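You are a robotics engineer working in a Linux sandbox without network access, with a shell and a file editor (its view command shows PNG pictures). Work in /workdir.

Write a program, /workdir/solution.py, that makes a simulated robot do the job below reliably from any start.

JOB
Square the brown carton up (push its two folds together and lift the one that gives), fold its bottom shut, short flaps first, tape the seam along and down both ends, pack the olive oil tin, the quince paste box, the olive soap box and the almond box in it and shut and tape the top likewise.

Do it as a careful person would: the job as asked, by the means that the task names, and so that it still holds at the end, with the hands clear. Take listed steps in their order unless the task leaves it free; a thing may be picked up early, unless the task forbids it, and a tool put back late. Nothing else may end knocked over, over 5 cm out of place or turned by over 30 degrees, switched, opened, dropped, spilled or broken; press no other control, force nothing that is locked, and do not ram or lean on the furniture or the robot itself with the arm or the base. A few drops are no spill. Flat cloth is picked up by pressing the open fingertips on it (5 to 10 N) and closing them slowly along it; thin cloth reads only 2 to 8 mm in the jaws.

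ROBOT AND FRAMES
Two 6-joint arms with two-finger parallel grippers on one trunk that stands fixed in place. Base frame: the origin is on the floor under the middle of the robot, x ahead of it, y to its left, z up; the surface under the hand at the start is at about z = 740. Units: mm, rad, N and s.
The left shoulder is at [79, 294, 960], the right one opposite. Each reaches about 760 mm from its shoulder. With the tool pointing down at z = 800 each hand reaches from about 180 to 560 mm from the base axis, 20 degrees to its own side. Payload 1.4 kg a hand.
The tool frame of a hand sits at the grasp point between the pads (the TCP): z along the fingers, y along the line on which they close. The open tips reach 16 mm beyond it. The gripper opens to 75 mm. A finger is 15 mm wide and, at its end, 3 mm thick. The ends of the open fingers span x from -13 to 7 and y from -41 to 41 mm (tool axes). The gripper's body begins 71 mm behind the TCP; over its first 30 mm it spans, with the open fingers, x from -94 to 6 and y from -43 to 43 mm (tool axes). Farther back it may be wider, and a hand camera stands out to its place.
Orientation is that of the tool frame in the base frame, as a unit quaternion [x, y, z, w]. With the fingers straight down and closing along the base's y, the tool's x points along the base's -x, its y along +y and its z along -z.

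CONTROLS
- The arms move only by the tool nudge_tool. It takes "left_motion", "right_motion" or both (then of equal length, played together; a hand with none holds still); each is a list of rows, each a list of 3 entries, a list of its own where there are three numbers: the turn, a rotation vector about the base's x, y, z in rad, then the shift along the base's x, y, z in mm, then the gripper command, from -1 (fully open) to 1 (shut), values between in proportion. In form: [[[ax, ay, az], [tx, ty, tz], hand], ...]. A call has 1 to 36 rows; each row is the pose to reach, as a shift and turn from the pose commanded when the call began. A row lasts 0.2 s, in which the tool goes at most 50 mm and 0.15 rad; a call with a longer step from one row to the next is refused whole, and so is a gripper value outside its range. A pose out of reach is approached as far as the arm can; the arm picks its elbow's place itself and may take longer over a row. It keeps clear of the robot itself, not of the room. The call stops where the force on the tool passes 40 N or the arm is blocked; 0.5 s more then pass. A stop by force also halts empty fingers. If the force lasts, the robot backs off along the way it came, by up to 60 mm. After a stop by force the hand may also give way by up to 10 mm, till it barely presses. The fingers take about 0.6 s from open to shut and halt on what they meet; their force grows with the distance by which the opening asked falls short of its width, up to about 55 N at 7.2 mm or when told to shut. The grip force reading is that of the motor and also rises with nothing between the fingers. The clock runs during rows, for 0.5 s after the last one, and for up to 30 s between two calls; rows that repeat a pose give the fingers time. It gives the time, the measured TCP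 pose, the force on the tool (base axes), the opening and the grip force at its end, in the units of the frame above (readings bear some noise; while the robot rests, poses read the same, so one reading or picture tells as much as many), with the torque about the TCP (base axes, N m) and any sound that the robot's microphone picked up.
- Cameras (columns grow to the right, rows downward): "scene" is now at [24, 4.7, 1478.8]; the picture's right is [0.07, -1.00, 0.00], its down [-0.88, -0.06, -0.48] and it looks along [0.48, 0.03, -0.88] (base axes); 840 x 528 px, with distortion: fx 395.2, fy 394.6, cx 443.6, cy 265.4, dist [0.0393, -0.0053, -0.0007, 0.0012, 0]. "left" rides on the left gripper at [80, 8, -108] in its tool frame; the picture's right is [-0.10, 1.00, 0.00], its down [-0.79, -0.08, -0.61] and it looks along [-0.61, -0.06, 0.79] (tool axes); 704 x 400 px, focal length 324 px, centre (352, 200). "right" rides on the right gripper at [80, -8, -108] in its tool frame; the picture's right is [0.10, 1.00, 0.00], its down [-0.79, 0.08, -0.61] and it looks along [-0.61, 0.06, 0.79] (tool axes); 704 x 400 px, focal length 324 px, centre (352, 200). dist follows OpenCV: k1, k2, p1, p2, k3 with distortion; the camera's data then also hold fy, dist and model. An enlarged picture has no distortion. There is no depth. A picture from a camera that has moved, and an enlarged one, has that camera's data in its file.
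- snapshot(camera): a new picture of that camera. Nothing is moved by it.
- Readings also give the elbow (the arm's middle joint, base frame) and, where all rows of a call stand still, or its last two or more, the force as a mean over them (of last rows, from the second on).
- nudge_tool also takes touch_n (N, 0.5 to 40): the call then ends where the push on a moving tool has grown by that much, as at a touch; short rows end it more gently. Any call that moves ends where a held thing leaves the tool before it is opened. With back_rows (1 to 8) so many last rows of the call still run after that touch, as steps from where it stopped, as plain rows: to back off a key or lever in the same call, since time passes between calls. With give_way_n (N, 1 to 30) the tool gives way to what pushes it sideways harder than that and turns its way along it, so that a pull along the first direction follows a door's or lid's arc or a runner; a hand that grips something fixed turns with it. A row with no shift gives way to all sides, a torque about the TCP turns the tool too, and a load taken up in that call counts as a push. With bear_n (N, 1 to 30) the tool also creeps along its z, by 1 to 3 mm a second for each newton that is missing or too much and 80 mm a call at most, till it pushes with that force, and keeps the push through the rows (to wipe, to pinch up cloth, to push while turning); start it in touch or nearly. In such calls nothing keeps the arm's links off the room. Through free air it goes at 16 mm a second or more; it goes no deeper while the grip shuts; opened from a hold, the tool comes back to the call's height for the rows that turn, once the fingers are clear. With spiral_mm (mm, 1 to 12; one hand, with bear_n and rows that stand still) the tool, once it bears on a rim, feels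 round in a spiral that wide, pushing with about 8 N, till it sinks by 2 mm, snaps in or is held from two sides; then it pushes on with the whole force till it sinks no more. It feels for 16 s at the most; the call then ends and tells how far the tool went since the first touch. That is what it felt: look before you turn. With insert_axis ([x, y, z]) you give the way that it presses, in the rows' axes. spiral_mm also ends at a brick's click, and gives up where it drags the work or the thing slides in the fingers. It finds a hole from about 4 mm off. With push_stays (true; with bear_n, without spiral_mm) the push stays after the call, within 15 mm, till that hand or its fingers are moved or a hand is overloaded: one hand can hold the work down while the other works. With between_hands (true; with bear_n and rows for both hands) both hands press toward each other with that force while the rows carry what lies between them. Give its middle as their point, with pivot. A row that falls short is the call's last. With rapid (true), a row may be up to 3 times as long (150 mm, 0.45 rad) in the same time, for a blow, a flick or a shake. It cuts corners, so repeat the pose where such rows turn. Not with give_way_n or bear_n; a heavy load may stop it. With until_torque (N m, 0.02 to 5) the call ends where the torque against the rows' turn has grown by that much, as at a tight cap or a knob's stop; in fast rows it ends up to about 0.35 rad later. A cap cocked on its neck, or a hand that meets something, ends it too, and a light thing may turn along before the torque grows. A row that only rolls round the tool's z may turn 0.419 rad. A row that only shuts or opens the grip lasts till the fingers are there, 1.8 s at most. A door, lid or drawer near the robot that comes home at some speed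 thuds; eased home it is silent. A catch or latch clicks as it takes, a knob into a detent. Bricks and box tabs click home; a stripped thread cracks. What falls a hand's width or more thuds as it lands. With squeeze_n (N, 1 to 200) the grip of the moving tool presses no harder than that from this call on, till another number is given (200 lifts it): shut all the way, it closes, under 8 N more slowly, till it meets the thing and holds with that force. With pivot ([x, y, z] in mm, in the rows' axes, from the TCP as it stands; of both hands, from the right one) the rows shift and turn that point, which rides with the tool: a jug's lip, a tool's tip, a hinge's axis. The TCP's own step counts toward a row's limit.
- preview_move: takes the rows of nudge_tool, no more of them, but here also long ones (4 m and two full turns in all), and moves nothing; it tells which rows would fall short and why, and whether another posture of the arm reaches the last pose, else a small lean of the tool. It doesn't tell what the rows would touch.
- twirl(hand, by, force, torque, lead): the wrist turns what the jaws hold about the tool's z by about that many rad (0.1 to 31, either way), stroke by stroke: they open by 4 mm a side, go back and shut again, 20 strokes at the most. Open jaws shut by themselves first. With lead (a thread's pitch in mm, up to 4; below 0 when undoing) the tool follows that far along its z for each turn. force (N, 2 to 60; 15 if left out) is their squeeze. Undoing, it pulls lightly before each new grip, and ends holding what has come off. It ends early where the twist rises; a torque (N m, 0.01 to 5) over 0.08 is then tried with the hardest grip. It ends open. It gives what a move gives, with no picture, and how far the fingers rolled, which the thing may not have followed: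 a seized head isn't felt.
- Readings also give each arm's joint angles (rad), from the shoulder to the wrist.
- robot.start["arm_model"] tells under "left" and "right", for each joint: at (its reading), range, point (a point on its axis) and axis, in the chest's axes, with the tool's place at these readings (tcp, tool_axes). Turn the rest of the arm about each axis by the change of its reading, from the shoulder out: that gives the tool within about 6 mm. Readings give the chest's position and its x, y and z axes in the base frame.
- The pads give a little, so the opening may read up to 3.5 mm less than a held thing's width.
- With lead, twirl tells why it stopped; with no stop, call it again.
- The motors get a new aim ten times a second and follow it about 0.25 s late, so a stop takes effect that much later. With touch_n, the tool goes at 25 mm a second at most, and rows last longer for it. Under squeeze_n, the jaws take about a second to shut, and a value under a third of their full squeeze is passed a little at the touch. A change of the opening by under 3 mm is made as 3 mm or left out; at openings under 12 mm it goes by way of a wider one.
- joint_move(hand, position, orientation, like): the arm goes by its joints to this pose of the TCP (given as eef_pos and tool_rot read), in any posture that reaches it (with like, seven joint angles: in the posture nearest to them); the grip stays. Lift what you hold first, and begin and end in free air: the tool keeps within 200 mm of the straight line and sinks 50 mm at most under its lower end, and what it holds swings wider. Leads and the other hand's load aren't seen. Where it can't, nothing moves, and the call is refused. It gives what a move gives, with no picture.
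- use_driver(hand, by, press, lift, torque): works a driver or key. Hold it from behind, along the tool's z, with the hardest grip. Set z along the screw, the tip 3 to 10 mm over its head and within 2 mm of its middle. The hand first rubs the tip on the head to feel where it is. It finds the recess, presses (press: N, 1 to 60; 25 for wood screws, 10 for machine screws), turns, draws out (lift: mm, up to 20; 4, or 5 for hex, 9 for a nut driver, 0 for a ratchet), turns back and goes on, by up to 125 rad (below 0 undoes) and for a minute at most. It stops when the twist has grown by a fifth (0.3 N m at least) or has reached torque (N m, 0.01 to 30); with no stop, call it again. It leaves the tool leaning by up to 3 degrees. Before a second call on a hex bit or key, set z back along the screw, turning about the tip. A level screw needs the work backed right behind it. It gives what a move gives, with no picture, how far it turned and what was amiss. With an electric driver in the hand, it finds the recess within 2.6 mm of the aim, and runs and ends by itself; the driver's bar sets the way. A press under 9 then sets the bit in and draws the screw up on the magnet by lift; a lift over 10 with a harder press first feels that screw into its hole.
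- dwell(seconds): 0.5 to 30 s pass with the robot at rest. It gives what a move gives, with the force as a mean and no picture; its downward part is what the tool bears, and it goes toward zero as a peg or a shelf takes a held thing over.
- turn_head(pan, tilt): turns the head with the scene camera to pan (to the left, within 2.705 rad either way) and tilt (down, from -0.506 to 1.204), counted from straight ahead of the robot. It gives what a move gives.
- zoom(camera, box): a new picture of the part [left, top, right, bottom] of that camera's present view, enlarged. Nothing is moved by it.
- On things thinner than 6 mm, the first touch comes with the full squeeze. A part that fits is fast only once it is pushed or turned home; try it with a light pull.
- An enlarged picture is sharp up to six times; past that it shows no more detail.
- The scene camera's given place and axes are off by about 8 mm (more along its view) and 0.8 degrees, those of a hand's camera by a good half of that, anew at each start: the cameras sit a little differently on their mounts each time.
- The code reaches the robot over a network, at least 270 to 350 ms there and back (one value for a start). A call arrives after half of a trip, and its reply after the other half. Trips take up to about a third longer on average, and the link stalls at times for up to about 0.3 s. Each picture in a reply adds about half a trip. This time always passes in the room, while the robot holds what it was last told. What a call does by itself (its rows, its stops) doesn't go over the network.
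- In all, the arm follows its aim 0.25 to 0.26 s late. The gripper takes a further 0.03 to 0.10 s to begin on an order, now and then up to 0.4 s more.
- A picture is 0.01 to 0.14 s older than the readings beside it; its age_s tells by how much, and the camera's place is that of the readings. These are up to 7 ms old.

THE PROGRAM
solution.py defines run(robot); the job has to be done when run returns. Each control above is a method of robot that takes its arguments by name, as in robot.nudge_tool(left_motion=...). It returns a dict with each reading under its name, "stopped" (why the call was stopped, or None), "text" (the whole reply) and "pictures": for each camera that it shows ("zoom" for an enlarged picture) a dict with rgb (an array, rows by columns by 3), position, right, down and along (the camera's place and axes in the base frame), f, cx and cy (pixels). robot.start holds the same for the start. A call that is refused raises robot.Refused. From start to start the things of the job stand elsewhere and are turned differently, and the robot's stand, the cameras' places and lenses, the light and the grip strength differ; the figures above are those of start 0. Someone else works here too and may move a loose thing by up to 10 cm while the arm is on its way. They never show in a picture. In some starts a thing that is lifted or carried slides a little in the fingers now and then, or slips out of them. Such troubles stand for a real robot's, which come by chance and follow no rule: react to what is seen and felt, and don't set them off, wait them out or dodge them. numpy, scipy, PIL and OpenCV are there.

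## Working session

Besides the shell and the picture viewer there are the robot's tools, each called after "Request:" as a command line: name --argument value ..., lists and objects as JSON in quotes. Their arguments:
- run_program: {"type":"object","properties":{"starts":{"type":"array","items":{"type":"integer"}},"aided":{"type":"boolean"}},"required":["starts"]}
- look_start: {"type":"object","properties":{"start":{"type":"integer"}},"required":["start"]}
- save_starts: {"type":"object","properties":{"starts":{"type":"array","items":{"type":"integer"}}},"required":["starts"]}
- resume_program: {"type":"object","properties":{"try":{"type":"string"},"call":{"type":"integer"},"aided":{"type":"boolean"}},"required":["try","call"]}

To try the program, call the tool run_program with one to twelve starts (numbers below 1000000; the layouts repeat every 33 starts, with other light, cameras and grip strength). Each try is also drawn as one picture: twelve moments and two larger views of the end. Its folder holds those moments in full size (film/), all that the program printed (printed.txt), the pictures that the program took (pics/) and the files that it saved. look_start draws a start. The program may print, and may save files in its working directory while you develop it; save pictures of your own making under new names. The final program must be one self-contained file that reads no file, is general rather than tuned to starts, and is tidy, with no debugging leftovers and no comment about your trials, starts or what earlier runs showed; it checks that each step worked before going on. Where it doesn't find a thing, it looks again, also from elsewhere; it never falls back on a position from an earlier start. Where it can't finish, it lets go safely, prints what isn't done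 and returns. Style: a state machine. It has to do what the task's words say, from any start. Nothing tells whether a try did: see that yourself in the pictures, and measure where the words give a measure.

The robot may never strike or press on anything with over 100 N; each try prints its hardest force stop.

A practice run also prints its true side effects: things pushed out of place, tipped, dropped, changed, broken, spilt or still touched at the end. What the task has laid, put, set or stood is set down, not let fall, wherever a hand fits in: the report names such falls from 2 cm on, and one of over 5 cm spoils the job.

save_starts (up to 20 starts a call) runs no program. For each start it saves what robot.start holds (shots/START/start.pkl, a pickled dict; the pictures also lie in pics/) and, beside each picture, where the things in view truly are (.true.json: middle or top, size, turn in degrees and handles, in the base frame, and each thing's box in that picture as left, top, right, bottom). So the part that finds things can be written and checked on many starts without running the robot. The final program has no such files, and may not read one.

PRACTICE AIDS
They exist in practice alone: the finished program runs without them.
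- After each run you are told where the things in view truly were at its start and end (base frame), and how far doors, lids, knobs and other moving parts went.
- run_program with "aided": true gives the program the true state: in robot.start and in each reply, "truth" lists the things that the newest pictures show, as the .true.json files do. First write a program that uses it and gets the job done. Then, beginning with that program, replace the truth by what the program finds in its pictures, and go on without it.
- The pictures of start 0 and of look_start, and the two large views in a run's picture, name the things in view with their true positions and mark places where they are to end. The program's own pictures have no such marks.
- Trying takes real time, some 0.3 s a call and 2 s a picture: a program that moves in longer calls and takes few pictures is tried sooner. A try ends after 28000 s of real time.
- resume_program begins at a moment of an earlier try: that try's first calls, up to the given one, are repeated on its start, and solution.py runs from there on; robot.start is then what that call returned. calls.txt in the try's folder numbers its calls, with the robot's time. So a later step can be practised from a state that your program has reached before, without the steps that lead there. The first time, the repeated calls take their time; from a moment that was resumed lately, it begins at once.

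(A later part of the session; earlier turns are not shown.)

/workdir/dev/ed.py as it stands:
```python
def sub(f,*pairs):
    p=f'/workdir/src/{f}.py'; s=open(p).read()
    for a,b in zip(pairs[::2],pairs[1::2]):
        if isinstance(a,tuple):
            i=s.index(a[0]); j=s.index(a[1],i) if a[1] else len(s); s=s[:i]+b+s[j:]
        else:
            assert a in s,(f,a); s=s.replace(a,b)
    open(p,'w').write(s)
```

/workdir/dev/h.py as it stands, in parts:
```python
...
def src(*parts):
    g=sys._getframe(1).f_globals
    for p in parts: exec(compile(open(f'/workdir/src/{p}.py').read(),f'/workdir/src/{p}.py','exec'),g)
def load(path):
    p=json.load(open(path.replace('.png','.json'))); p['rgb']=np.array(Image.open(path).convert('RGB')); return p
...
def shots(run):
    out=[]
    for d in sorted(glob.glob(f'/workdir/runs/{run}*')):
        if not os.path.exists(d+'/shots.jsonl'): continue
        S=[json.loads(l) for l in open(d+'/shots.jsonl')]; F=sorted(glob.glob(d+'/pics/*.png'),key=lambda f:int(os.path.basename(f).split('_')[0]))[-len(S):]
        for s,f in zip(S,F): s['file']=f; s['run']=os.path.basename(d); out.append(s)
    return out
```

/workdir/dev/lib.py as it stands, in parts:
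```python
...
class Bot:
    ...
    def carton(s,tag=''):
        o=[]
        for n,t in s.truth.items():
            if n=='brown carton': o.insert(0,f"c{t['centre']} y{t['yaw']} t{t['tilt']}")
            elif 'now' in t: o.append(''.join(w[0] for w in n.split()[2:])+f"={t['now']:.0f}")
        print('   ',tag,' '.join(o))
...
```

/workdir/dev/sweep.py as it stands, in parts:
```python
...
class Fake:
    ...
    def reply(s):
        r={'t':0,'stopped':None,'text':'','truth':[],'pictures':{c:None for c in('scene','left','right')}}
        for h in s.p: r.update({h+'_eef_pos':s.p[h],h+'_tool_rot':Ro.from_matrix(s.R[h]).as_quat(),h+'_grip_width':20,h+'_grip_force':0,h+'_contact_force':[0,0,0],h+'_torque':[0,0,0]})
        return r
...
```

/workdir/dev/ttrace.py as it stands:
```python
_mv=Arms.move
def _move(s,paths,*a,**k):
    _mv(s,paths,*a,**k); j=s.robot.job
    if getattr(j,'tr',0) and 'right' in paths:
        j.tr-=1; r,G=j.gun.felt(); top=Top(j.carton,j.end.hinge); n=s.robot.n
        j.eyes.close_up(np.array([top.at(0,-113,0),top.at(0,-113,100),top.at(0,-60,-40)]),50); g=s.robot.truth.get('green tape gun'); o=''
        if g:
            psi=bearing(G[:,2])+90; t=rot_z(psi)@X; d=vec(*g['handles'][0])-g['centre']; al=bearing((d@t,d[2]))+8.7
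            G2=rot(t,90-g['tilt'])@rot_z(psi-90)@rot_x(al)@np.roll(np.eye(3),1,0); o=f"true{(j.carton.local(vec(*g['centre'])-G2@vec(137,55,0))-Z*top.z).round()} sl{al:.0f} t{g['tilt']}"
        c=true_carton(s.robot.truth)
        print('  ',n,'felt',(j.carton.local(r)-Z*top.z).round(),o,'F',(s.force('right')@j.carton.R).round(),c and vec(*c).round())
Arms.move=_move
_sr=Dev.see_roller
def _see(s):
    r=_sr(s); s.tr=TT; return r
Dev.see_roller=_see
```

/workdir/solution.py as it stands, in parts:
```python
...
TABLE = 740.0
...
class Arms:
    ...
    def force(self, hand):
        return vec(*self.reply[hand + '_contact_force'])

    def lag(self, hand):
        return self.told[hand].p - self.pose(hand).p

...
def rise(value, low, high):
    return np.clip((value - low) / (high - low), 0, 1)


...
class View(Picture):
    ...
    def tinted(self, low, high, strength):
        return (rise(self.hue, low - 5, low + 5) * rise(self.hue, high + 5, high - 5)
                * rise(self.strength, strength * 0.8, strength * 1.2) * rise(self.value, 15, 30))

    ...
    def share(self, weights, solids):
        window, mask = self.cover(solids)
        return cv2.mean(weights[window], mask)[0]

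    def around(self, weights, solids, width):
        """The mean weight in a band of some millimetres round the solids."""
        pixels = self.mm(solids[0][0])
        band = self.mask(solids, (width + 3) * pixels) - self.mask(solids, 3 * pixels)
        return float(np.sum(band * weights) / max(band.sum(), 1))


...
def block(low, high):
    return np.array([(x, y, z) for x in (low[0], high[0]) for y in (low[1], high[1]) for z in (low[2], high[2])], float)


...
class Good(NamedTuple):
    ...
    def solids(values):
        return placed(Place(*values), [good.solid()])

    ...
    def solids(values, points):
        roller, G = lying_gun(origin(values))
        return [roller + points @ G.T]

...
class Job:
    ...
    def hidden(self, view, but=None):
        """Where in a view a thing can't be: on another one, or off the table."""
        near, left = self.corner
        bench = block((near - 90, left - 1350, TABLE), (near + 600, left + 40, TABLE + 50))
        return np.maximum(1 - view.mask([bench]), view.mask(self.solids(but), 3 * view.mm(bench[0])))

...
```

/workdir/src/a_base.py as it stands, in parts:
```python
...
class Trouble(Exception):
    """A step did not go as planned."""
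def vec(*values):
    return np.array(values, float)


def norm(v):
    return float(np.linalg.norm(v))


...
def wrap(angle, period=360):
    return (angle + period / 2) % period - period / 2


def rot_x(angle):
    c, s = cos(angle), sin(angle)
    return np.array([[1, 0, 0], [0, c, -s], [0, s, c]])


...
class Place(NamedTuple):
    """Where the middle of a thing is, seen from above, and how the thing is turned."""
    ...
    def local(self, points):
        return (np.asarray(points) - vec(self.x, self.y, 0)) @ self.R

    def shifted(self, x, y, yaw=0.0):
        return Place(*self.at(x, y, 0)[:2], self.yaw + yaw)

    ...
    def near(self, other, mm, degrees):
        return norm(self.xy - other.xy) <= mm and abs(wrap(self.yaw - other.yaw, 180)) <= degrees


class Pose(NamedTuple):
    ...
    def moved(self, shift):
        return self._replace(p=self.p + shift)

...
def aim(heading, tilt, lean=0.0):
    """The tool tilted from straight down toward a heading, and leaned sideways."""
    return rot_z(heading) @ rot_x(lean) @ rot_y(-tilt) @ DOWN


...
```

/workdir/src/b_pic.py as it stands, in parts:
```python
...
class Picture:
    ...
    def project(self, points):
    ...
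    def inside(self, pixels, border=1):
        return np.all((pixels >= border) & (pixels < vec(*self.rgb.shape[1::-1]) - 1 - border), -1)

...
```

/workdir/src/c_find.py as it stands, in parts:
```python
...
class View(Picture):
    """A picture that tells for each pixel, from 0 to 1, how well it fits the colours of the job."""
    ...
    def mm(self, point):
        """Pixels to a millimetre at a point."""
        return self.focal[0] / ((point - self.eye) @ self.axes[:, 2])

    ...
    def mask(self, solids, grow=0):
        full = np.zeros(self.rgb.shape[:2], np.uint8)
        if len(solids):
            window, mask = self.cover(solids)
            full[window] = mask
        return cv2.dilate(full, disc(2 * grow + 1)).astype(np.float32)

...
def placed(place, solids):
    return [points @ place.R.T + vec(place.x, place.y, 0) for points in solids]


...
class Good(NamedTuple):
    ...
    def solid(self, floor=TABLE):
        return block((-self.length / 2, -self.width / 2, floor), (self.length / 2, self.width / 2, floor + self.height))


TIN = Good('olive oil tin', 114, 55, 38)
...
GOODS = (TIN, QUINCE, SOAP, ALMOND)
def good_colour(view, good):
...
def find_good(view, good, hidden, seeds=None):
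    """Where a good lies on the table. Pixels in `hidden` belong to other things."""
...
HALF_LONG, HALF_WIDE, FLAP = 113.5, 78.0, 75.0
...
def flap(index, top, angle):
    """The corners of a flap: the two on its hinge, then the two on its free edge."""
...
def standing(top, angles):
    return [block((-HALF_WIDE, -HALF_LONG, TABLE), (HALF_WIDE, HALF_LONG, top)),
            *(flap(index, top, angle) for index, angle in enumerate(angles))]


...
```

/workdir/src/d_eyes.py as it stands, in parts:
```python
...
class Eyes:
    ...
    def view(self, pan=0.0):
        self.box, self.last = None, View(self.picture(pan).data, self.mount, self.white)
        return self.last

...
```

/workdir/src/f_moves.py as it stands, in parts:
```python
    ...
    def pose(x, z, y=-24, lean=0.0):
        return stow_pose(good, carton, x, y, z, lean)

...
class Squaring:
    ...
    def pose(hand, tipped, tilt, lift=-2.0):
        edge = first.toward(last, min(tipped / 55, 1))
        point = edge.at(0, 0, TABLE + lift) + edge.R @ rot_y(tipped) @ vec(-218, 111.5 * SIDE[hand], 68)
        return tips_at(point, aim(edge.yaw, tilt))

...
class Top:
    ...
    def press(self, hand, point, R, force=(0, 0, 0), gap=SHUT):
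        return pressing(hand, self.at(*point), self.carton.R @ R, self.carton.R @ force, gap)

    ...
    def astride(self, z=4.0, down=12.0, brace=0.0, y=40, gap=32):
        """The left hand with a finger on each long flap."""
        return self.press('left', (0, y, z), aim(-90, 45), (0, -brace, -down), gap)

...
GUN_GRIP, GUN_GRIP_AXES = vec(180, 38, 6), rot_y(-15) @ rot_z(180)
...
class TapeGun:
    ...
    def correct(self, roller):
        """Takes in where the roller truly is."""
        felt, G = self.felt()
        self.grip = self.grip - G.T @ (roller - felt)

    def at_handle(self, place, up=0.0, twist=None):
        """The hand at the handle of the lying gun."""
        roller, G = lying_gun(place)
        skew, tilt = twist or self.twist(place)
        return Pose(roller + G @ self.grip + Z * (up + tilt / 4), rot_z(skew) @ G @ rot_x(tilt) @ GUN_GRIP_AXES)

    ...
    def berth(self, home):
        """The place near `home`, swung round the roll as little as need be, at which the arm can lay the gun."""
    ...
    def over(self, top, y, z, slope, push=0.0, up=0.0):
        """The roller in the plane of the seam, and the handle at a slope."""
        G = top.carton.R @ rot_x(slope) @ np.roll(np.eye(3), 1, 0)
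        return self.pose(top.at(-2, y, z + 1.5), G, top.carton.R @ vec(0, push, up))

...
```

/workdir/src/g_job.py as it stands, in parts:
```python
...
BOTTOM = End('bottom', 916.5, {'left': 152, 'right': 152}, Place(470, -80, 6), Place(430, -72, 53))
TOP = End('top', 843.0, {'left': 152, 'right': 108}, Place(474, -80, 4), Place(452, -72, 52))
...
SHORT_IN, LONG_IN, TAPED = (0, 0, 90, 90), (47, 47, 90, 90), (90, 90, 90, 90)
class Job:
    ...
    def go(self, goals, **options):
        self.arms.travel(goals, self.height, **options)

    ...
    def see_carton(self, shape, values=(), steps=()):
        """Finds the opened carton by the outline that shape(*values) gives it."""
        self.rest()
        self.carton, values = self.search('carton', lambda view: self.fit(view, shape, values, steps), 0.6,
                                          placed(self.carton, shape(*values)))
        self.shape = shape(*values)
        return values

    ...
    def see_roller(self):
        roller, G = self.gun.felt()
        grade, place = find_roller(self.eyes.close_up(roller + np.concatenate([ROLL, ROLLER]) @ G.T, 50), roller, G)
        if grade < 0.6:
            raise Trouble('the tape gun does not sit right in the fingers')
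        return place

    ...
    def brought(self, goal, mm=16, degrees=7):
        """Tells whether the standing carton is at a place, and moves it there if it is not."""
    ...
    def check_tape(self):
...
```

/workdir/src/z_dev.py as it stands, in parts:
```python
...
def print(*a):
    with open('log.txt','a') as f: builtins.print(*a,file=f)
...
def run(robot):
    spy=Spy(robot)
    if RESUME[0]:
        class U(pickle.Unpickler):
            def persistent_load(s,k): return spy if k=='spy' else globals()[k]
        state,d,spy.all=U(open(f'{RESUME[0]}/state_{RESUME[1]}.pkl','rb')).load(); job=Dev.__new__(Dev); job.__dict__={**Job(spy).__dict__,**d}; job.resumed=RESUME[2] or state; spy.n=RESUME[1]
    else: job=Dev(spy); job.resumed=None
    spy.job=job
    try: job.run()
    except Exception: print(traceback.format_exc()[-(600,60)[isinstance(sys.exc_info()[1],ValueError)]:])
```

View /workdir/m.png

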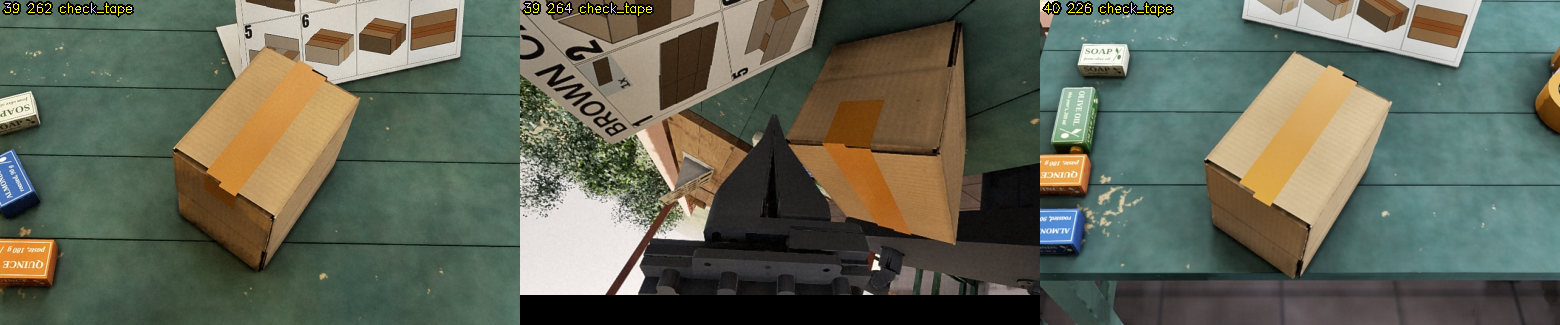

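```bash
cd /workdir; cat > /tmp/e.py <<'E'
import sys; sys.path.insert(0,'/workdir/dev')
from ed import sub
sub('a_base',"        self.adrift, self.snaps = set(), 0\n","        self.adrift, self.heard = set(), Counter()\n",
"            self.snaps += self.reply['text'].count('snap')\n","            self.heard.update(re.findall(r'\\b(?:rip|snap)\\b', self.reply['text']))\n",
"import re\n","import re\nfrom collections import Counter\n")
sub('f_moves',
("    def astride(self","    def beside_seam"),
'''    def astride(self, z=4.0, down=16.0, brace=0.0, y=40, gap=32):
        """The left hand with a finger on each long flap."""
        return self.press('left', (0, y, z), aim(-90, 30), (0, -brace, -down), gap)

''',
"def beside_seam(self, z=4.0, down=13.0,","def beside_seam(self, z=4.0, down=15.0,",
"        arms.move({'right': [self.at_handle(place, 15), self.at_handle(place, 90)]}, speed=100)\n        self.grip = GUN_GRIP\n","        arms.move({'right': [self.at_handle(place, 15), self.at_handle(place, 90)]}, speed=100)\n",
("    def over(self, top, y, z",None),
'''
class Taping:
    """Lays a strip over the carton. The roller hops round the edges, since under a push it would shoot past them."""

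    ON_TOP, ON_WALL = 17.0, 127.5

    def __init__(self, gun, top):
        self.gun, self.arms, self.top = gun, gun.arms, top
        self.heard = gun.arms.heard.copy()

    def at(self, y, z, slope, push=0.0, up=0.0):
        """The roller in the plane of the seam, and the handle at a slope."""
        R = self.top.carton.R
        return self.gun.pose(self.top.at(-2, y, z), R @ rot_x(slope) @ np.roll(np.eye(3), 1, 0), R @ vec(0, push, up))

    def roller(self):
        return self.top.carton.local(self.gun.felt()[0]) - Z * self.top.z

    def since(self, sound):
        return self.arms.heard[sound] - self.heard[sound]

    def move(self, *poses, **left):
        self.arms.move({'right': poses, **left}, speed=50, hold=1)

    def settle(self, y, z, slope):
        """Takes the free roller to a point, and tells by how much the command had to lead it."""
        lead = np.zeros(3)
        for _ in range(3):
            self.move(self.at(y, z, slope).moved(lead))
            short = vec(-2, y, z) - self.roller()
            if norm(short) < 4:
                break
            lead += self.top.carton.R @ np.clip(0.8 * short, -12, 12)
        return lead

    def up_right_end(self):
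        at, wall = self.at, -self.ON_WALL
        self.arms.move({'right': at(-150, -50, 88)}, speed=80)
        lead = self.settle(wall - 11, -58, 88)
        self.move(at(wall, -60, 88).moved(lead), at(wall, -60, 88, 5).moved(lead), left=self.top.astride(brace=2))
        self.move(at(wall, -7, 88, 5, 1.5).moved(lead))
        if self.roller()[1] > wall + 30 or not self.since('rip'):
            raise Trouble('the tape did not take on the right end')
        self.move(at(wall - 6, -7, 88).moved(lead), at(wall - 6, 32, 86), left=self.top.astride())
        lead = self.settle(-107, 33, 84)
        self.move(at(-107, 15, 82, 0, -7).moved(lead))
        self.move(at(-55, 14, 79, 1, -9))
        if abs(self.roller()[2] - self.ON_TOP) > 18:
            raise Trouble('the roller is not on the flaps')

    def along_seam(self, eye):
        """Rolls on while the left hand makes way. The height of the roller tells how far it is from the eye."""
        at, top = self.at, self.top
        self.arms.move({'right': at(-55, 14, 79, 1, -11),
                        'left': [top.astride(down=0), top.astride(40, 0, y=100), top.beside_seam(45, 0, 0, 90, 70, -140),
                                 top.beside_seam(45, 0, 0, 100, 30, -148, 62)]}, speed=120, hold=1)
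        self.move(at(10, 14, 60, 1.5, -11), at(70, 14, 46, 2, -11))
        felt = self.gun.felt()[0]
        self.gun.correct(felt + (eye - felt) / (eye - felt)[2] * np.clip(self.ON_TOP - self.roller()[2], -12, 12))
        self.arms.move({'left': [top.beside_seam(35, 0, x=40), top.beside_seam(10, 0), top.beside_seam()]}, speed=100, hold=1)
        self.move(at(95, 15, 40, 1, -7), at(110, 15, 38, 1, -5), at(122, 14, 35, 0, -2))

    def down_left_end(self):
        """Tells whether the strip was whole until the blade cut it."""
        at, top, wall = self.at, self.top, self.ON_WALL
        self.move(at(wall + 14, 12, 34))
        lead = self.settle(wall + 10, -9, 34)
        self.move(at(wall, -9, 34).moved(lead), at(wall, -9, 34, -5.5).moved(lead), left=top.beside_seam(brace=-2))
        self.move(at(wall, -50, 35, -5.5, -1.5).moved(lead))
        whole = not self.since('snap')
        for slope in (40, 48, 56, 64):
            self.move(at(wall, -62, slope, -5.5).moved(lead))
            if self.since('snap'):
                break
        self.move(at(150, -58, slope), left=top.beside_seam())
        self.arms.move({'left': [top.beside_seam(down=0), top.beside_seam(50, 0, x=90)]}, speed=100)
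        self.arms.move({'right': [at(165, 40, 70), at(100, 100, 80), at(-100, 100, 85)]}, speed=120)
        return whole
''')
sub('g_job',
"((50, 0), (8, 6), (4, 12))","((50, 0), (8, 6), (4, 14))",
("        self.go({'right': self.gun.over(top, -175","        return 'lay_gun'"),
'''        taping = Taping(self.gun, top)
        self.go({'right': taping.at(-175, 50, 80)}, turn=29)
        self.arms.move({'right': taping.at(-150, 30, 86)}, hold=2)
        self.gun.correct(self.see_roller())
        taping.up_right_end()
        taping.along_seam(self.eyes.last.eye)
        self.whole, self.flaps = taping.down_left_end(), TAPED
''',
"        berth = self.gun.berth(self.gun_home)\n","        self.gun.grip = GUN_GRIP\n        berth = self.gun.berth(self.gun_home)\n",
("    def check_tape(self):","    def turn_over"),
'''    def check_tape(self):
        self.flaps = TAPED if self.see_carton(lambda angle: standing(self.end.hinge, (angle, angle, 90, 90)), [70], [12]) > 72 else LONG_IN
        if not (self.whole and self.flaps == TAPED and tape_holds(self.eyes.last, self.carton, self.end.hinge)):
            return 'tape'
        return 'turn_over' if self.end is BOTTOM else None

''',
"self.brought(self.end.taping, 16, 5)","self.brought(self.end.taping, 20, 8)",
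"""        if self.carton.near(goal, 35, 12):
            goal""","""        if self.end is TOP and self.carton.near(goal, 35, 12):
            goal""",
"'turn_over': 8}","'tape': 12, 'turn_over': 8}")
sub('c_find',"def find_flat(view, hidden):",'''def tape_holds(view, carton, hinge):
    """Whether the tape, which is of a stronger colour than the card, lies along the seam and well down the left end."""
    def strength(x, y, z):
        return ndimage.map_coordinates(view.strength, view.project(carton.at(x, y, hinge + z)[None])[:, ::-1].T, order=1)[0]

    def excess(y, z):
        return min(strength(x, y, z) for x in (-6, 6)) - min(strength(x, y, z) for x in (-55, 55))

    seam = [excess(y, 4) for y in range(-95, 96, 10)]
    end = [excess(HALF_LONG, z) for z in range(-14, -35, -5)]
    return np.quantile(seam, 0.1) > 0.07 and np.median(end) > 0.06


def find_flat(view, hidden):''')
E
python3 /tmp/e.py; sed -n '/^class View/,/def mask/p' src/c_find.py; sed -n '/^def find_good/,/^def /p' src/c_find.py; grep -n "^TIN\|^SOAP\|^QUINCE\|^ALMOND" src/c_find.py;  ./sh 118_start38 3 520 64-67 79-81
```

```text
class View(Picture):
    """A picture that tells for each pixel, from 0 to 1, how well it fits the colours of the job."""

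    def __init__(self, data, mount, white):
        super().__init__(data, mount)
        smooth = cv2.GaussianBlur(self.rgb, (0, 0), 0.8)
        red, blue = np.moveaxis(chroma(smooth) - white.astype(np.float32), -1, 0)
        self.hue, self.strength = np.degrees(np.arctan2(blue, red)) % 360, np.hypot(red, blue)
        self.value = smooth.max(-1).astype(np.float32)
        self.burnt = rise(smooth.min(-1).astype(np.float32), 225, 245)
        self.table = self.tinted(165, 214, 0.09) * (1 - rise(self.strength, 0.5, 0.6))
        self.warm = self.tinted(268, 350, 0.13)
        self.pale = (1 - rise(self.strength, 0.1, 0.16)) * rise(self.value, 110, 140) * (1 - self.table)

    def tinted(self, low, high, strength):
        return (rise(self.hue, low - 5, low + 5) * rise(self.hue, high + 5, high - 5)
                * rise(self.strength, strength * 0.8, strength * 1.2) * rise(self.value, 15, 30))

    def mm(self, point):
        """Pixels to a millimetre at a point."""
        return self.focal[0] / ((point - self.eye) @ self.axes[:, 2])

    def cover(self, solids):
        """The window of the picture round some convex solids, and which of its pixels they cover."""
        outlines = [cv2.convexHull(np.round(self.project(points) * 8).astype(np.int32)) for points in solids]
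        corners = np.concatenate(outlines)[:, 0] // 8
        size = np.array(self.rgb.shape[1::-1])
        low = np.clip(corners.min(0), 0, size - 1)
        high = np.clip(corners.max(0) + 2, low + 1, size)
        mask = np.zeros((high - low)[::-1], np.uint8)
        for outline in outlines:
            cv2.fillConvexPoly(mask, outline - (low * 8).astype(np.int32), 1, shift=3)
        return np.s_[low[1]:high[1], low[0]:high[0]], mask

    def mask(self, solids, grow=0):
def find_good(view, good, hidden, seeds=None):
    """Where a good lies on the table. Pixels in `hidden` belong to other things."""
    own = good_colour(view, good) * (1 - hidden)
    weights = own - view.table * (1 - own) * (1 - hidden)

    def solids(values):
        return placed(Place(*values), [good.solid()])

    def fit(seed):
        values = best_of(lambda v: view.total(weights, solids(v)),
                         [(*seed, yaw) for yaw in range(0, 180, 15)], (10, 10, 12), keep=3)
        grade = view.share(weights, solids(values)) - view.around(own, solids(values), 12)
        return grade, Place(*values)

    if seeds is None:
        seeds = peaks(view, own, TABLE + good.height / 2, good.length, 4)
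    return max(map(fit, seeds), default=(0, None), key=lambda result: result[0])


# ---------------------------------------------------------------------------------------------- tape gun

def drum(x, y, radius, half):
180:TIN = Good('olive oil tin', 114, 55, 38)
181:QUINCE = Good('quince paste box', 90, 56, 32)
182:SOAP = Good('olive soap box', 80, 52, 30)
183:ALMOND = Good('almond box', 88, 54, 38)
```

View /workdir/m.png

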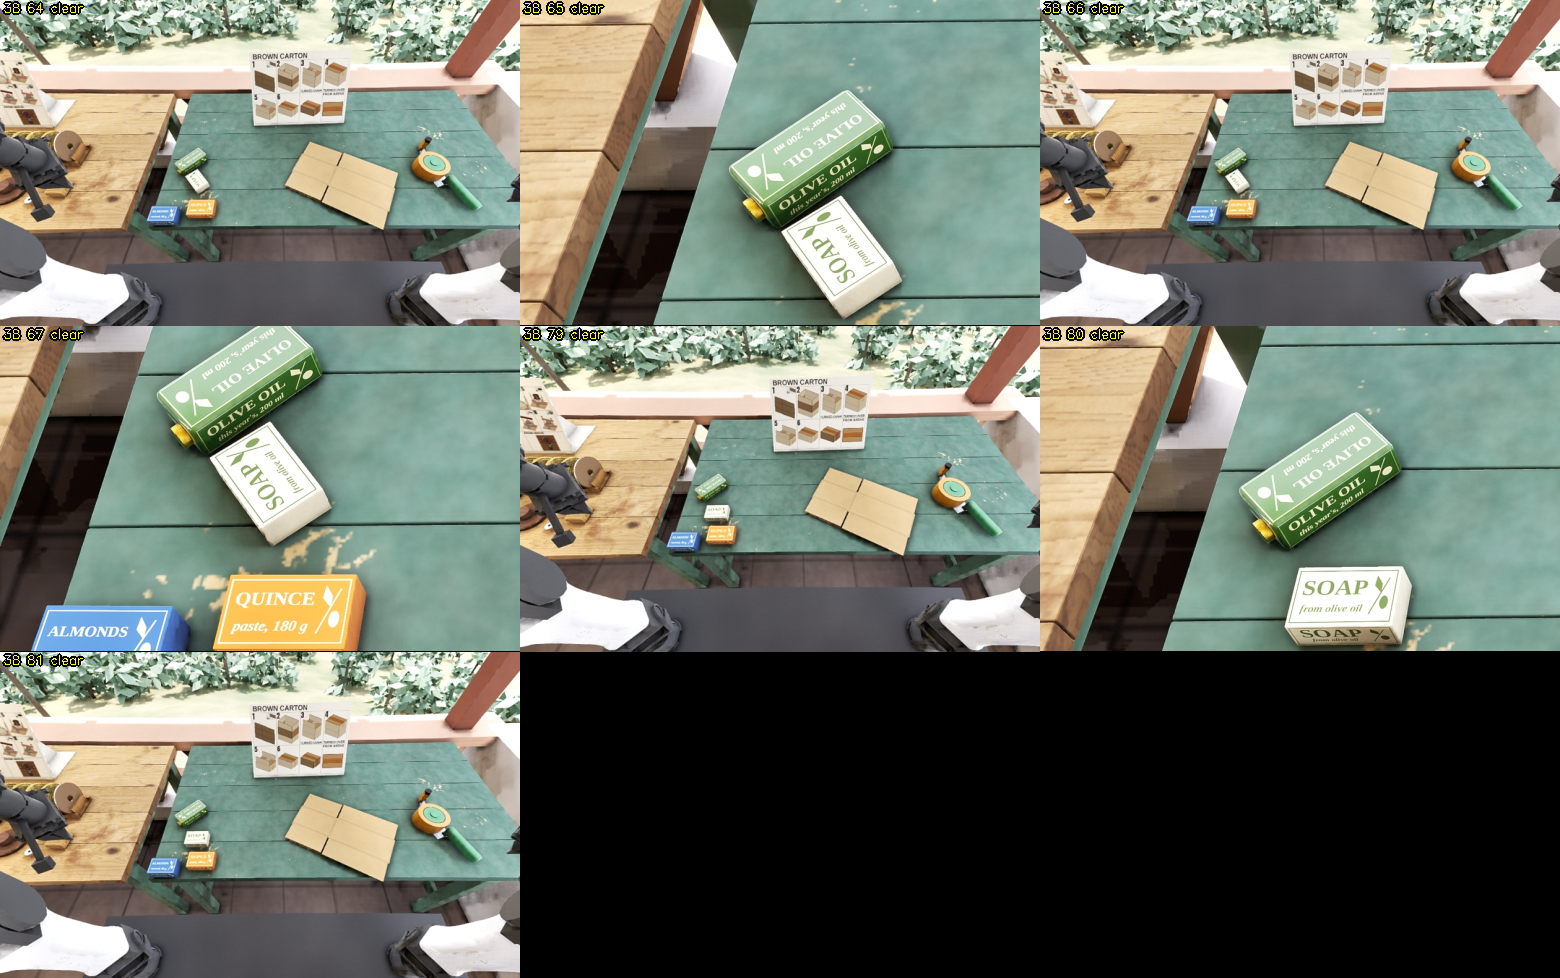

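```bash
cd /workdir; sed -n '/^def good_colour/,/^def find_good/p' src/c_find.py | head -16; cat > dev/t_good.py <<'E'
from h import *
src('a_base','b_pic','c_find')
def views(runs,tags,step=1):
    for r in runs:
        for s in [s for s in shots(r) if s['tag'] in tags and s['white'] and ('zoom' in s['file'] or 'scene' in s['file'])][::step]:
            yield s,View(load(s['file']),np.array(s['mount']),np.array(s['white']))
if __name__=='__main__':
  if sys.argv[1]=='hue':
    seen=set()
    for s,v in views(['111','118'],('clear','pack')):
        t=s['truth'].get(TIN.name)
        if t and t['centre'][2]<762 and 'zoom' in s['file'] and s['run'] not in seen:
            p=Place(*t['centre'][:2],t['yaw']); m=v.mask([np.array([p.at(x,y,778) for x in(-45,45) for y in (-20,20)])])>0
            if m.sum()<3000: continue
            seen.add(s['run']); k=m&(v.strength>np.quantile(v.strength[m],0.4)); tb=(v.table>0.5)
            print(s['run'],'top hue',np.quantile(v.hue[k],[.1,.5,.9]).round(),'str %.2f'%np.median(v.strength[k]),'own %.2f pale %.2f table %.2f'%(good_colour(v,TIN)[m].mean(),v.pale[m].mean(),v.table[m].mean()),'table hue',np.quantile(v.hue[tb],[.02,.5,.98]).round())
  else:
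    R={}
    for s,v in views(['111','118'],('clear','pack'),2):
        T={g:Place(*t['centre'][:2],t['yaw']) for g in GOODS if (t:=s['truth'].get(g.name)) and t['centre'][2]<760.5}
        if s['poses']['left'][0][1]<480: continue
        for g,p in T.items():
            if not v.inside(v.project(placed(p,[g.solid()])[0]),5).all() or (s['tag']=='pack' and norm(p.xy-(425,15))<130): continue
            hid=v.mask([placed(q,[h.solid()])[0] for h,q in T.items() if h is not g],3*v.mm(p.at(0,0,740)))
            gr,q=find_good(v,g,hid,[p.xy+(6,-6)]); R.setdefault((g.name,'zoom' in s['file']),[]).append((gr,norm(q.xy-p.xy),abs(wrap(q.yaw-p.yaw,180))))
    for k,a in sorted(R.items()):
        a=np.array(a); print(k,len(a),'grade min/5%%/med %.2f %.2f %.2f'%(*np.quantile(a[:,0],[0,.05,.5]),),'err',np.quantile(a[:,1],[.5,.95,1]),'yaw',np.quantile(a[:,2],[.5,.95,1]))
E
cd dev; python3 t_good.py hue; python3 t_good.py all
cat > /tmp/t.py <<'E'
import sys; sys.path.insert(0,'/workdir/dev')
from h import *
from t_good import *
import t_good
for s,v in views(['109','111_start3','114','117','118'],('check_tape',)):
    t=s['truth'].get('brown carton')
    if not t or 'zoom' not in s['file'] or norm(v.project(vec(*t['centre'])[None])[0]-vec(*v.rgb.shape[1::-1])/2)>250: continue
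    z=916.5 if t['centre'][2]>840 else 843; p=Place(*t['centre'][:2],wrap(t['yaw']+90,180)).shifted(76.7 if z>900 else -76.7,0)
    st=lambda x,y,zz: ndimage.map_coordinates(v.strength,v.project(p.at(x,y,z+zz)[None])[:,::-1].T,order=1)[0]
    ex=lambda y,zz: min(st(x,y,zz) for x in(-6,6))-min(st(x,y,zz) for x in(-55,55))
    print(s['run'],s['n'],(100*vec(*[ex(y,4) for y in range(-105,106,30)])).round(),(100*vec(*[ex(114.5,zz) for zz in range(-6,-70,-8)])).round(),tape_holds(v,p,z))
E
python3 /tmp/t.py
```

```text
def good_colour(view, good):
    if good.name == ALMOND.name:
        return view.tinted(100, 160, 0.15)
    if good.name == TIN.name:
        return view.tinted(214, 270, 0.17)
    if good.name == QUINCE.name:
        return view.tinted(275, 355, 0.38)
    bright = np.maximum(view.pale, view.burnt)
    glare = cv2.morphologyEx(bright, cv2.MORPH_OPEN, disc(80 * view.mm(vec(500, 0, TABLE))))
    cream = view.tinted(245, 350, 0.08) * (1 - rise(view.strength, 0.36, 0.46))
    return np.maximum(bright * (1 - cv2.dilate(glare, disc(9))), cream)


def find_good(view, good, hidden, seeds=None):
111_start0 top hue [240. 242. 243.] str 1.15 own 0.91 pale 0.04 table 0.00 table hue [185. 191. 204.]
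111_start1 top hue [218. 219. 220.] str 0.22 own 0.70 pale 0.18 table 0.02 table hue [186. 193. 206.]
111_start2 top hue [243. 243. 244.] str 1.17 own 0.96 pale 0.02 table 0.00 table hue [184. 190. 207.]
111_start3 top hue [224. 227. 231.] str 0.51 own 0.82 pale 0.16 table 0.00 table hue [182. 189. 202.]
118_start33 top hue [241. 243. 244.] str 1.13 own 0.92 pale 0.05 table 0.00 table hue [185. 194. 210.]
118_start34 top hue [221. 223. 225.] str 0.20 own 0.67 pale 0.19 table 0.00 table hue [186. 191. 204.]
118_start35 top hue [239. 240. 241.] str 1.18 own 0.93 pale 0.05 table 0.00 table hue [185. 190. 204.]
118_start36 top hue [231. 236. 240.] str 0.79 own 0.88 pale 0.09 table 0.00 table hue [185. 192. 205.]
118_start37 top hue [242. 243. 244.] str 1.16 own 0.91 pale 0.07 table 0.00 table hue [186. 195. 210.]
118_start38 top hue [241. 243. 244.] str 1.08 own 0.90 pale 0.08 table 0.00 table hue [186. 192. 211.]
118_start39 top hue [245. 246. 248.] str 1.26 own 0.93 pale 0.04 table 0.00 table hue [184. 193. 210.]
118_start40 top hue [231. 235. 240.] str 0.63 own 0.88 pale 0.08 table 0.00 table hue [185. 192. 208.]
('almond box', False) 41 grade min/5%/med 0.87 0.87 0.97 err [1.1 2.8 3.6] yaw [1. 2. 3.]
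('almond box', True) 27 grade min/5%/med 0.82 0.83 0.96 err [1.  2.3 2.3] yaw [0.5 1.2 1.2]
('olive oil tin', False) 41 grade min/5%/med 0.35 0.38 0.78 err [4.4 7.1 7.2] yaw [1.  3.  4.8]
('olive oil tin', True) 15 grade min/5%/med 0.26 0.28 0.64 err [5.2 9.3 9.7] yaw [1.5 2.9 3.8]
('olive soap box', False) 41 grade min/5%/med 0.74 0.77 0.90 err [ 1.8  4.1 11.3] yaw [1. 3. 3.]
('olive soap box', True) 35 grade min/5%/med 0.72 0.72 0.91 err [1.8 2.3 2.7] yaw [0.2 1.  1. ]
('quince paste box', False) 39 grade min/5%/med 0.52 0.52 0.80 err [1.5 3.7 5.3] yaw [1.5 3.5 4.5]
('quince paste box', True) 20 grade min/5%/med 0.68 0.74 0.79 err [1.4 2.4 2.7] yaw [0. 1. 1.]
109_start24 378 [19. 20. 25. 30. 35. 43. 45. 52.] [60. 54. 55. 46. 51. 53. 52. 47.] True
111_start3 164 [ 1. 27. 32. 35. 41. 48. 51. 56.] [50. 49. 53. 50. 66. 31. -4. -3.] True
111_start3 428 [24. 27. 29. 34. 39. 48. 51. 56.] [61. 62. 60. 59. 65. 61. 60. 56.] True
117_start3 174 [-1. 26. 30. 35. 40. 46. 51. 56.] [51. 54. 52. 59. 55. 49. -4. -2.] True
118_start39 262 [18. 20. 24. 28. 32. 36. 41. 47.] [57. 56. 63.  9.  4.  2. -5. -1.] True
118_start40 226 [18. 22. 29. 31. 38. 44. 50. 57.] [ 2. -0.  2.  1.  2. -1.  1.  1.] False
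```

```bash
cd /workdir; cat > /tmp/e.py <<'E'
import sys; sys.path.insert(0,'/workdir/dev')
from ed import sub
sub('c_find',
"        return view.tinted(214, 270, 0.17)\n","        return np.maximum(view.tinted(214, 270, 0.17), view.tinted(206, 270, 0.11) * rise(view.value, 150, 170))\n",
"        grade = view.share(weights, solids(values)) - view.around(own, solids(values), 12)\n",
"        lettering = min(view.share(view.pale * (1 - own), solids(values)), 0.2)\n        grade = view.share(weights, solids(values)) + lettering - view.around(own, solids(values), 12)\n",
("    seam = [excess(y, 4)","def find_flat"),
'''    return (all(excess(y, 4) > 0.07 for y in range(-104, 105, 13))
            and all(excess(HALF_LONG, z) > 0.18 for z in (-16, -24, -32)))


''')
sub('g_job',"        bench = block((near - 90, left - 1350, TABLE), (near + 600, left + 40, TABLE + 50))\n",
"        overhang = 10 if but in GOODS else 90\n        bench = block((near - overhang, left - 1350, TABLE), (near + 600, left + overhang / 2, TABLE + 50))\n")
E
python3 /tmp/e.py; cd dev; python3 t_good.py all | grep tin; cd ..;  FIX=0 ./dv turn_over 118_start35 160; cat >> solution.py <<'E'
_mv=Taping.move
def _m(s,*p,**k):
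    _mv(s,*p,**k); print('  T',s.arms.robot.n,s.roller().round(),(s.arms.force('right')@s.top.carton.R).round()[1:],'L',(s.top.carton.local(s.arms.pose('left').tips)-Z*s.top.z).round(),round(norm(s.arms.lag('left'))),*re.findall(r'\b(?:rip|snap)\b',s.arms.reply['text']))
Taping.move=_m
E
```

```text
('olive oil tin', False) 41 grade min/5%/med 0.42 0.68 0.82 err [4.  5.9 7.1] yaw [1. 3. 3.]
('olive oil tin', True) 15 grade min/5%/med 0.64 0.66 0.77 err [4.1 8.6 8.8] yaw [1.  2.3 2.5]
```

Request:
resume_program --try "118_start35" --call 160 --aided true

```text
start 35: the program ran to its end; ended at 420 s after 1 calls; force stops 0; side effects: none; picture: runs/121_start35/film.png
truly, at the start (base frame, mm): brown carton middle [550.0, -276.0, 742.0], turned -129.0 degrees; olive oil tin middle [391.0, -94.0, 759.0], turned -163.0 degrees; brown carton inside top [515.0, -248.0, 818.0], turned -129.0 degrees; quince paste box middle [549.0, 97.0, 756.0], turned 21.0 degrees; olive soap box middle [603.0, -84.0, 755.0], turned -171.0 degrees; almond box middle [680.0, 38.0, 759.0], turned 25.0 degrees; brown carton back bottom flap middle [387.0, -337.0, 751.0], turned to 0.0 degrees (shut 90.0, open 0.0); brown carton front bottom flap middle [481.0, -220.0, 742.0], turned to 0.0 degrees (shut 90.0, open 0.0); brown carton left bottom flap middle [506.0, -195.0, 748.0], turned to 0.0 degrees (shut 90.0, open 0.0); spindle block middle [450.0, 688.0, 755.0], turned -90.0 degrees; brown carton back wall middle [456.0, -393.0, 751.0], turned to 178.0 degrees (shut 90.0, open 0.0); brown carton left wall middle [572.0, -249.0, 748.0], turned to 2.0 degrees (shut 90.0, open 0.0); brown carton back top flap middle [526.0, -448.0, 751.0], turned to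 0.0 degrees (shut 90.0, open 0.0)
truly, at the end (base frame, mm): brown carton middle [381.0, -138.0, 866.0], turned -35.0 degrees; olive oil tin middle [442.0, 272.0, 759.0], turned -145.0 degrees; brown carton inside top [425.0, -75.0, 911.0], turned -35.0 degrees; quince paste box middle [684.0, 247.0, 756.0], turned 23.0 degrees; olive soap box middle [338.0, 225.0, 755.0], turned 180.0 degrees; almond box middle [564.0, 257.0, 759.0], turned 42.0 degrees; spindle block middle [450.0, 688.0, 755.0], turned -90.0 degrees; green tape gun middle [541.0, -643.0, 769.0], turned -11.0 degrees; steel press disc middle [610.0, 696.0, 806.0], turned 0.0 degrees; woven press mat middle [610.0, 748.0, 806.0], turned 0.0 degrees; brown carton front bottom flap middle [398.0, -114.0, 942.0], turned to 49.5 degrees (shut 90.0, open 0.0)
truly, parts that move: brown carton back bottom flap turns from 90 (shut) to 0 (open) degrees: 0 at the start, 0 to 47 on the way, 47 at the end; brown carton front bottom flap turns from 90 (shut) to 0 (open) degrees: 0 at the start, 0 to 49.5 on the way, 49.5 at the end; brown carton left bottom flap turns from 90 (shut) to 0 (open) degrees: 0 at the start, 0 to 95.3 on the way, 95.3 at the end; brown carton back wall turns from 90 (shut) to 0 (open) degrees: 178 at the start, 92.6 to 178 on the way, 92.6 at the end; brown carton left wall turns from 90 (shut) to 0 (open) degrees: 2 at the start, 2 to 87.4 on the way, 87.4 at the end; brown carton back top flap turns from 90 (shut) to 0 (open) degrees: 0 at the start, 0 to 0 on the way, 0 at the end; brown carton right wall turns from 90 (shut) to 0 (open) degrees: 87.4 at the start, 87.4 to 87.4 on the way, 87.4 at the end; brown carton right bottom flap turns from 90 (shut) to 0 (open) degrees: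 93.5 at the start, 93.5 to 93.5 on the way, 93.5 at the end
```

```bash
cd /workdir; grep -v ">> .* heard: [a-z, ]*$" runs/121*/log.txt | cut -c1-120 | tr -s ' ' | head -50
```

```text
[160 t0] survey
[160 t0] tape
File "solution.py", line 1639, in go
 self.arms.travel(goals, self.height, **options)
 ~~~~~~~~~~~~~~~~^^^^^^^^^^^^^^^^^^^^^^^^^^^^^^^
 File "solution.py", line 325, in travel
 self.move({hand: self._arch(hand, goal, height) for hand, goal in goals.items()}, speed, turn, hold, **options)
 ~~~~~~~~~^^^^^^^^^^^^^^^^^^^^^^^^^^^^^^^^^^^^^^^^^^^^^^^^^^^^^^^^^^^^^^^^^^^^^^^^^^^^^^^^^^^^^^^^^^^^^^^^^^^^^^
 File "solution.py", line 275, in move
 self.heard.update(re.findall(r'\b(?:rip|snap)\b', self.reply['text']))
 ^^^^^^^^^^
AttributeError: 'Arms' object has no attribute 'heard'
```

```bash
cd /workdir; sed -i "s/job.resumed=RESUME\[2\] or state;/job.resumed=RESUME[2] or state; job.arms.__dict__.setdefault('heard',Counter());/" src/z_dev.py; tail -4 solution.py > dev/ttrace.py; FIX=0 ./dv turn_over 118_start35 160; cat dev/ttrace.py >> solution.py
```

```text
(no output)
```

Request:
resume_program --try "118_start35" --call 160 --aided true

```text
start 35: the program ran to its end; ended at 490 s after 28 calls; force stops 0; side effects: parcel gun is still touched; picture: runs/122_start35/film.png
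truly, at the start (base frame, mm): brown carton middle [550.0, -276.0, 742.0], turned -129.0 degrees; olive oil tin middle [391.0, -94.0, 759.0], turned -163.0 degrees; brown carton inside top [515.0, -248.0, 818.0], turned -129.0 degrees; quince paste box middle [549.0, 97.0, 756.0], turned 21.0 degrees; olive soap box middle [603.0, -84.0, 755.0], turned -171.0 degrees; almond box middle [680.0, 38.0, 759.0], turned 25.0 degrees; brown carton back bottom flap middle [387.0, -337.0, 751.0], turned to 0.0 degrees (shut 90.0, open 0.0); brown carton front bottom flap middle [481.0, -220.0, 742.0], turned to 0.0 degrees (shut 90.0, open 0.0); brown carton left bottom flap middle [506.0, -195.0, 748.0], turned to 0.0 degrees (shut 90.0, open 0.0); spindle block middle [450.0, 688.0, 755.0], turned -90.0 degrees; brown carton back wall middle [456.0, -393.0, 751.0], turned to 178.0 degrees (shut 90.0, open 0.0); brown carton left wall middle [572.0, -249.0, 748.0], turned to 2.0 degrees (shut 90.0, open 0.0); brown carton back top flap middle [526.0, -448.0, 751.0], turned to 0.0 degrees (shut 90.0, open 0.0)
truly, at the end (base frame, mm): brown carton middle [341.0, -121.0, 866.0], turned -42.0 degrees; olive oil tin middle [442.0, 272.0, 759.0], turned -145.0 degrees; brown carton inside top [392.0, -63.0, 911.0], turned -42.0 degrees; quince paste box middle [684.0, 247.0, 756.0], turned 23.0 degrees; olive soap box middle [338.0, 225.0, 755.0], turned 180.0 degrees; almond box middle [564.0, 257.0, 759.0], turned 42.0 degrees; green tape gun middle [488.0, -174.0, 1051.0], turned -94.0 degrees; brown carton right bottom flap middle [451.0, -113.0, 911.0], turned to 93.5 degrees (shut 90.0, open 0.0); brown carton back bottom flap middle [423.0, -39.0, 917.0], turned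 to 90.4 degrees (shut 90.0, open 0.0); brown carton front bottom flap middle [367.0, -92.0, 917.0], turned to 90.4 degrees (shut 90.0, open 0.0); brown carton right wall middle [478.0, -140.0, 866.0], turned to 87.4 degrees (shut 90.0, open 0.0); brown carton back wall middle [448.0, -10.0, 866.0], turned to 92.6 degrees (shut 90.0, open 0.0); brown carton left bottom flap middle [338.0, -18.0, 910.0], turned to 95.3 degrees (shut 90.0, open 0.0); brown carton left wall middle [311.0, 9.0, 866.0], turned to 87.4 degrees (shut 90.0, open 0.0); brown carton front top flap middle [342.0, -120.0, 778.0], turned to 1.3 degrees (shut 90.0, open 0.0); brown carton back top flap middle [448.0, -10.0, 778.0], turned to -0.3 degrees (shut 90.0, open 0.0)
truly, parts that move: brown carton back bottom flap turns from 90 (shut) to 0 (open) degrees: 0 at the start, 0 to 90.4 on the way, 90.4 at the end; brown carton front bottom flap turns from 90 (shut) to 0 (open) degrees: 0 at the start, 0 to 90.4 on the way, 90.4 at the end; brown carton left bottom flap turns from 90 (shut) to 0 (open) degrees: 0 at the start, 0 to 95.3 on the way, 95.3 at the end; brown carton back wall turns from 90 (shut) to 0 (open) degrees: 178 at the start, 92.6 to 178 on the way, 92.6 at the end; brown carton left wall turns from 90 (shut) to 0 (open) degrees: 2 at the start, 2 to 87.4 on the way, 87.4 at the end; brown carton back top flap turns from 90 (shut) to 0 (open) degrees: 0 at the start, -0.3 to 0 on the way, -0.3 at the end; brown carton right wall turns from 90 (shut) to 0 (open) degrees: 87.4 at the start, 87.4 to 87.4 on the way, 87.4 at the end; brown carton right bottom flap turns from 90 (shut) to 0 (open) degrees: 93.5 at the start, 93.5 to 93.5 on the way, 93.5 at the end
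```

```bash
cd /workdir; grep -v ">> .* heard: [a-z, ]*$" runs/122*/log.txt | cut -c1-120 | tr -s ' ' | head -44
```

```text
[160 t0] survey
[160 t0] tape
 carton [425. -75. 55.] err [ 1.9 -2.8 0.2] g0.88 t90 fbf=50 
 gun [ 541. -643. -11.] err [-0.9 0.5 -1. ] g0.79 tilt0 
 roller off [-7. -9.3 -0.1] slope 85 tilt 85
 roller err [-5.1 1.9 3.6] across [-4.2 -1.3 0.2]
 T 178 [ -4. -140. -60.] [-2. -3.] L [-5. 43. 4.] 88
 T 179 [ -4. -118. -65.] [-8. -3.] L [-5. 42. 5.] 78
 T 180 [ -4. -118. -12.] [-4. -5.] L [-5. 42. 5.] 78 rip
 T 181 [ -4. -133. 21.] [ 1. -7.] L [-5. 43. 4.] 87 rip
 T 182 [ -3. -106. 30.] [-3. -3.] L [-5. 43. 4.] 87
 T 183 [ -18. -119. -9.] [-3. -3.] L [-5. 43. 4.] 88 rip
 T 184 [ -38. -108. -21.] [-12. -2.] L [-6. 45. 4.] 86
tape: the roller is not on the flaps
 ^^^^^^^^^^^^^^^^^^^^^^^^^^^^
ValueError: troubles
```

```bash
cd /workdir; cat > /tmp/e.py <<'E'
import sys; sys.path.insert(0,'/workdir/dev')
from ed import sub
sub('f_moves',
("        self.move(at(wall, -7, 88, 5, 1.5)","    def along_seam"),
'''        self.move(at(wall, -18, 88, 5, 1.5).moved(lead))
        _, touch, z = self.roller()
        if touch > wall + 30 or not self.since('rip'):
            raise Trouble('the tape did not take on the right end')
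        self.move(at(wall, -20 - z, 88, 4.5, 1.5).moved(lead))
        self.move(at(wall - 4, -18 - z, 88).moved(lead), at(wall - 4, 36, 86), left=self.top.astride())
        for y in (touch + 21, touch + 32):
            lead = self.settle(y, 33, 84)
            self.move(at(y, 15, 82, 0.6, -6).moved(lead))
            if self.roller()[2] > self.ON_TOP - 12:
                return self.move(at(-55, 14, 79, 1, -9))
        raise Trouble('the roller did not get onto the flaps')

''')
E
python3 /tmp/e.py; FIX=0 ./dv turn_over 118_start35 160; cat dev/ttrace.py >> solution.py
```

```text
(no output)
```

Request:
resume_program --try "118_start35" --call 160 --aided true

```text
start 35: the program ran to its end; ended at 518 s after 40 calls; force stops 0; side effects: parcel gun is still touched; picture: runs/123_start35/film.png
truly, at the start (base frame, mm): brown carton middle [550.0, -276.0, 742.0], turned -129.0 degrees; olive oil tin middle [391.0, -94.0, 759.0], turned -163.0 degrees; brown carton inside top [515.0, -248.0, 818.0], turned -129.0 degrees; quince paste box middle [549.0, 97.0, 756.0], turned 21.0 degrees; olive soap box middle [603.0, -84.0, 755.0], turned -171.0 degrees; almond box middle [680.0, 38.0, 759.0], turned 25.0 degrees; brown carton back bottom flap middle [387.0, -337.0, 751.0], turned to 0.0 degrees (shut 90.0, open 0.0); brown carton front bottom flap middle [481.0, -220.0, 742.0], turned to 0.0 degrees (shut 90.0, open 0.0); brown carton left bottom flap middle [506.0, -195.0, 748.0], turned to 0.0 degrees (shut 90.0, open 0.0); spindle block middle [450.0, 688.0, 755.0], turned -90.0 degrees; brown carton back wall middle [456.0, -393.0, 751.0], turned to 178.0 degrees (shut 90.0, open 0.0); brown carton left wall middle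 [572.0, -249.0, 748.0], turned to 2.0 degrees (shut 90.0, open 0.0); brown carton back top flap middle [526.0, -448.0, 751.0], turned to 0.0 degrees (shut 90.0, open 0.0)
truly, at the end (base frame, mm): brown carton middle [394.0, -149.0, 866.0], turned -32.0 degrees; olive oil tin middle [442.0, 272.0, 759.0], turned -145.0 degrees; brown carton inside top [435.0, -85.0, 911.0], turned -32.0 degrees; quince paste box middle [684.0, 247.0, 756.0], turned 23.0 degrees; olive soap box middle [338.0, 225.0, 755.0], turned 180.0 degrees; almond box middle [564.0, 257.0, 759.0], turned 42.0 degrees; green tape gun middle [239.0, 22.0, 1038.0], turned -40.0 degrees; brown carton left bottom flap middle [375.0, -48.0, 910.0], turned to 95.3 degrees (shut 90.0, open 0.0); brown carton left wall middle [343.0, -26.0, 866.0], turned to 87.4 degrees (shut 90.0, open 0.0); brown carton front bottom flap middle [414.0, -117.0, 917.0], turned to 90.4 degrees (shut 90.0, open 0.0); brown carton back bottom flap middle [461.0, -56.0, 917.0], turned to 90.4 degrees (shut 90.0, open 0.0); brown carton left top flap middle [344.0, -26.0, 782.0], turned to 0.6 degrees (shut 90.0, open 0.0); brown carton back wall middle [482.0, -23.0, 866.0], turned to 92.6 degrees (shut 90.0, open 0.0); spindle block middle [450.0, 688.0, 755.0], turned -90.0 degrees; brown carton right bottom flap middle [501.0, -125.0, 911.0], turned to 93.5 degrees (shut 90.0, open 0.0); brown carton front top flap middle [394.0, -149.0, 778.0], turned to 1.6 degrees (shut 90.0, open 0.0)
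truly, parts that move: brown carton back bottom flap turns from 90 (shut) to 0 (open) degrees: 0 at the start, 0 to 90.4 on the way, 90.4 at the end; brown carton front bottom flap turns from 90 (shut) to 0 (open) degrees: 0 at the start, 0 to 90.4 on the way, 90.4 at the end; brown carton left bottom flap turns from 90 (shut) to 0 (open) degrees: 0 at the start, 0 to 95.3 on the way, 95.3 at the end; brown carton back wall turns from 90 (shut) to 0 (open) degrees: 178 at the start, 92.6 to 178 on the way, 92.6 at the end; brown carton left wall turns from 90 (shut) to 0 (open) degrees: 2 at the start, 2 to 87.4 on the way, 87.4 at the end; brown carton back top flap turns from 90 (shut) to 0 (open) degrees: 0 at the start, -0.6 to 3.2 on the way, 0.3 at the end; brown carton right wall turns from 90 (shut) to 0 (open) degrees: 87.4 at the start, 87.4 to 87.4 on the way, 87.4 at the end; brown carton right bottom flap turns from 90 (shut) to 0 (open) degrees: 93.5 at the start, 93.5 to 93.5 on the way, 93.5 at the end
```

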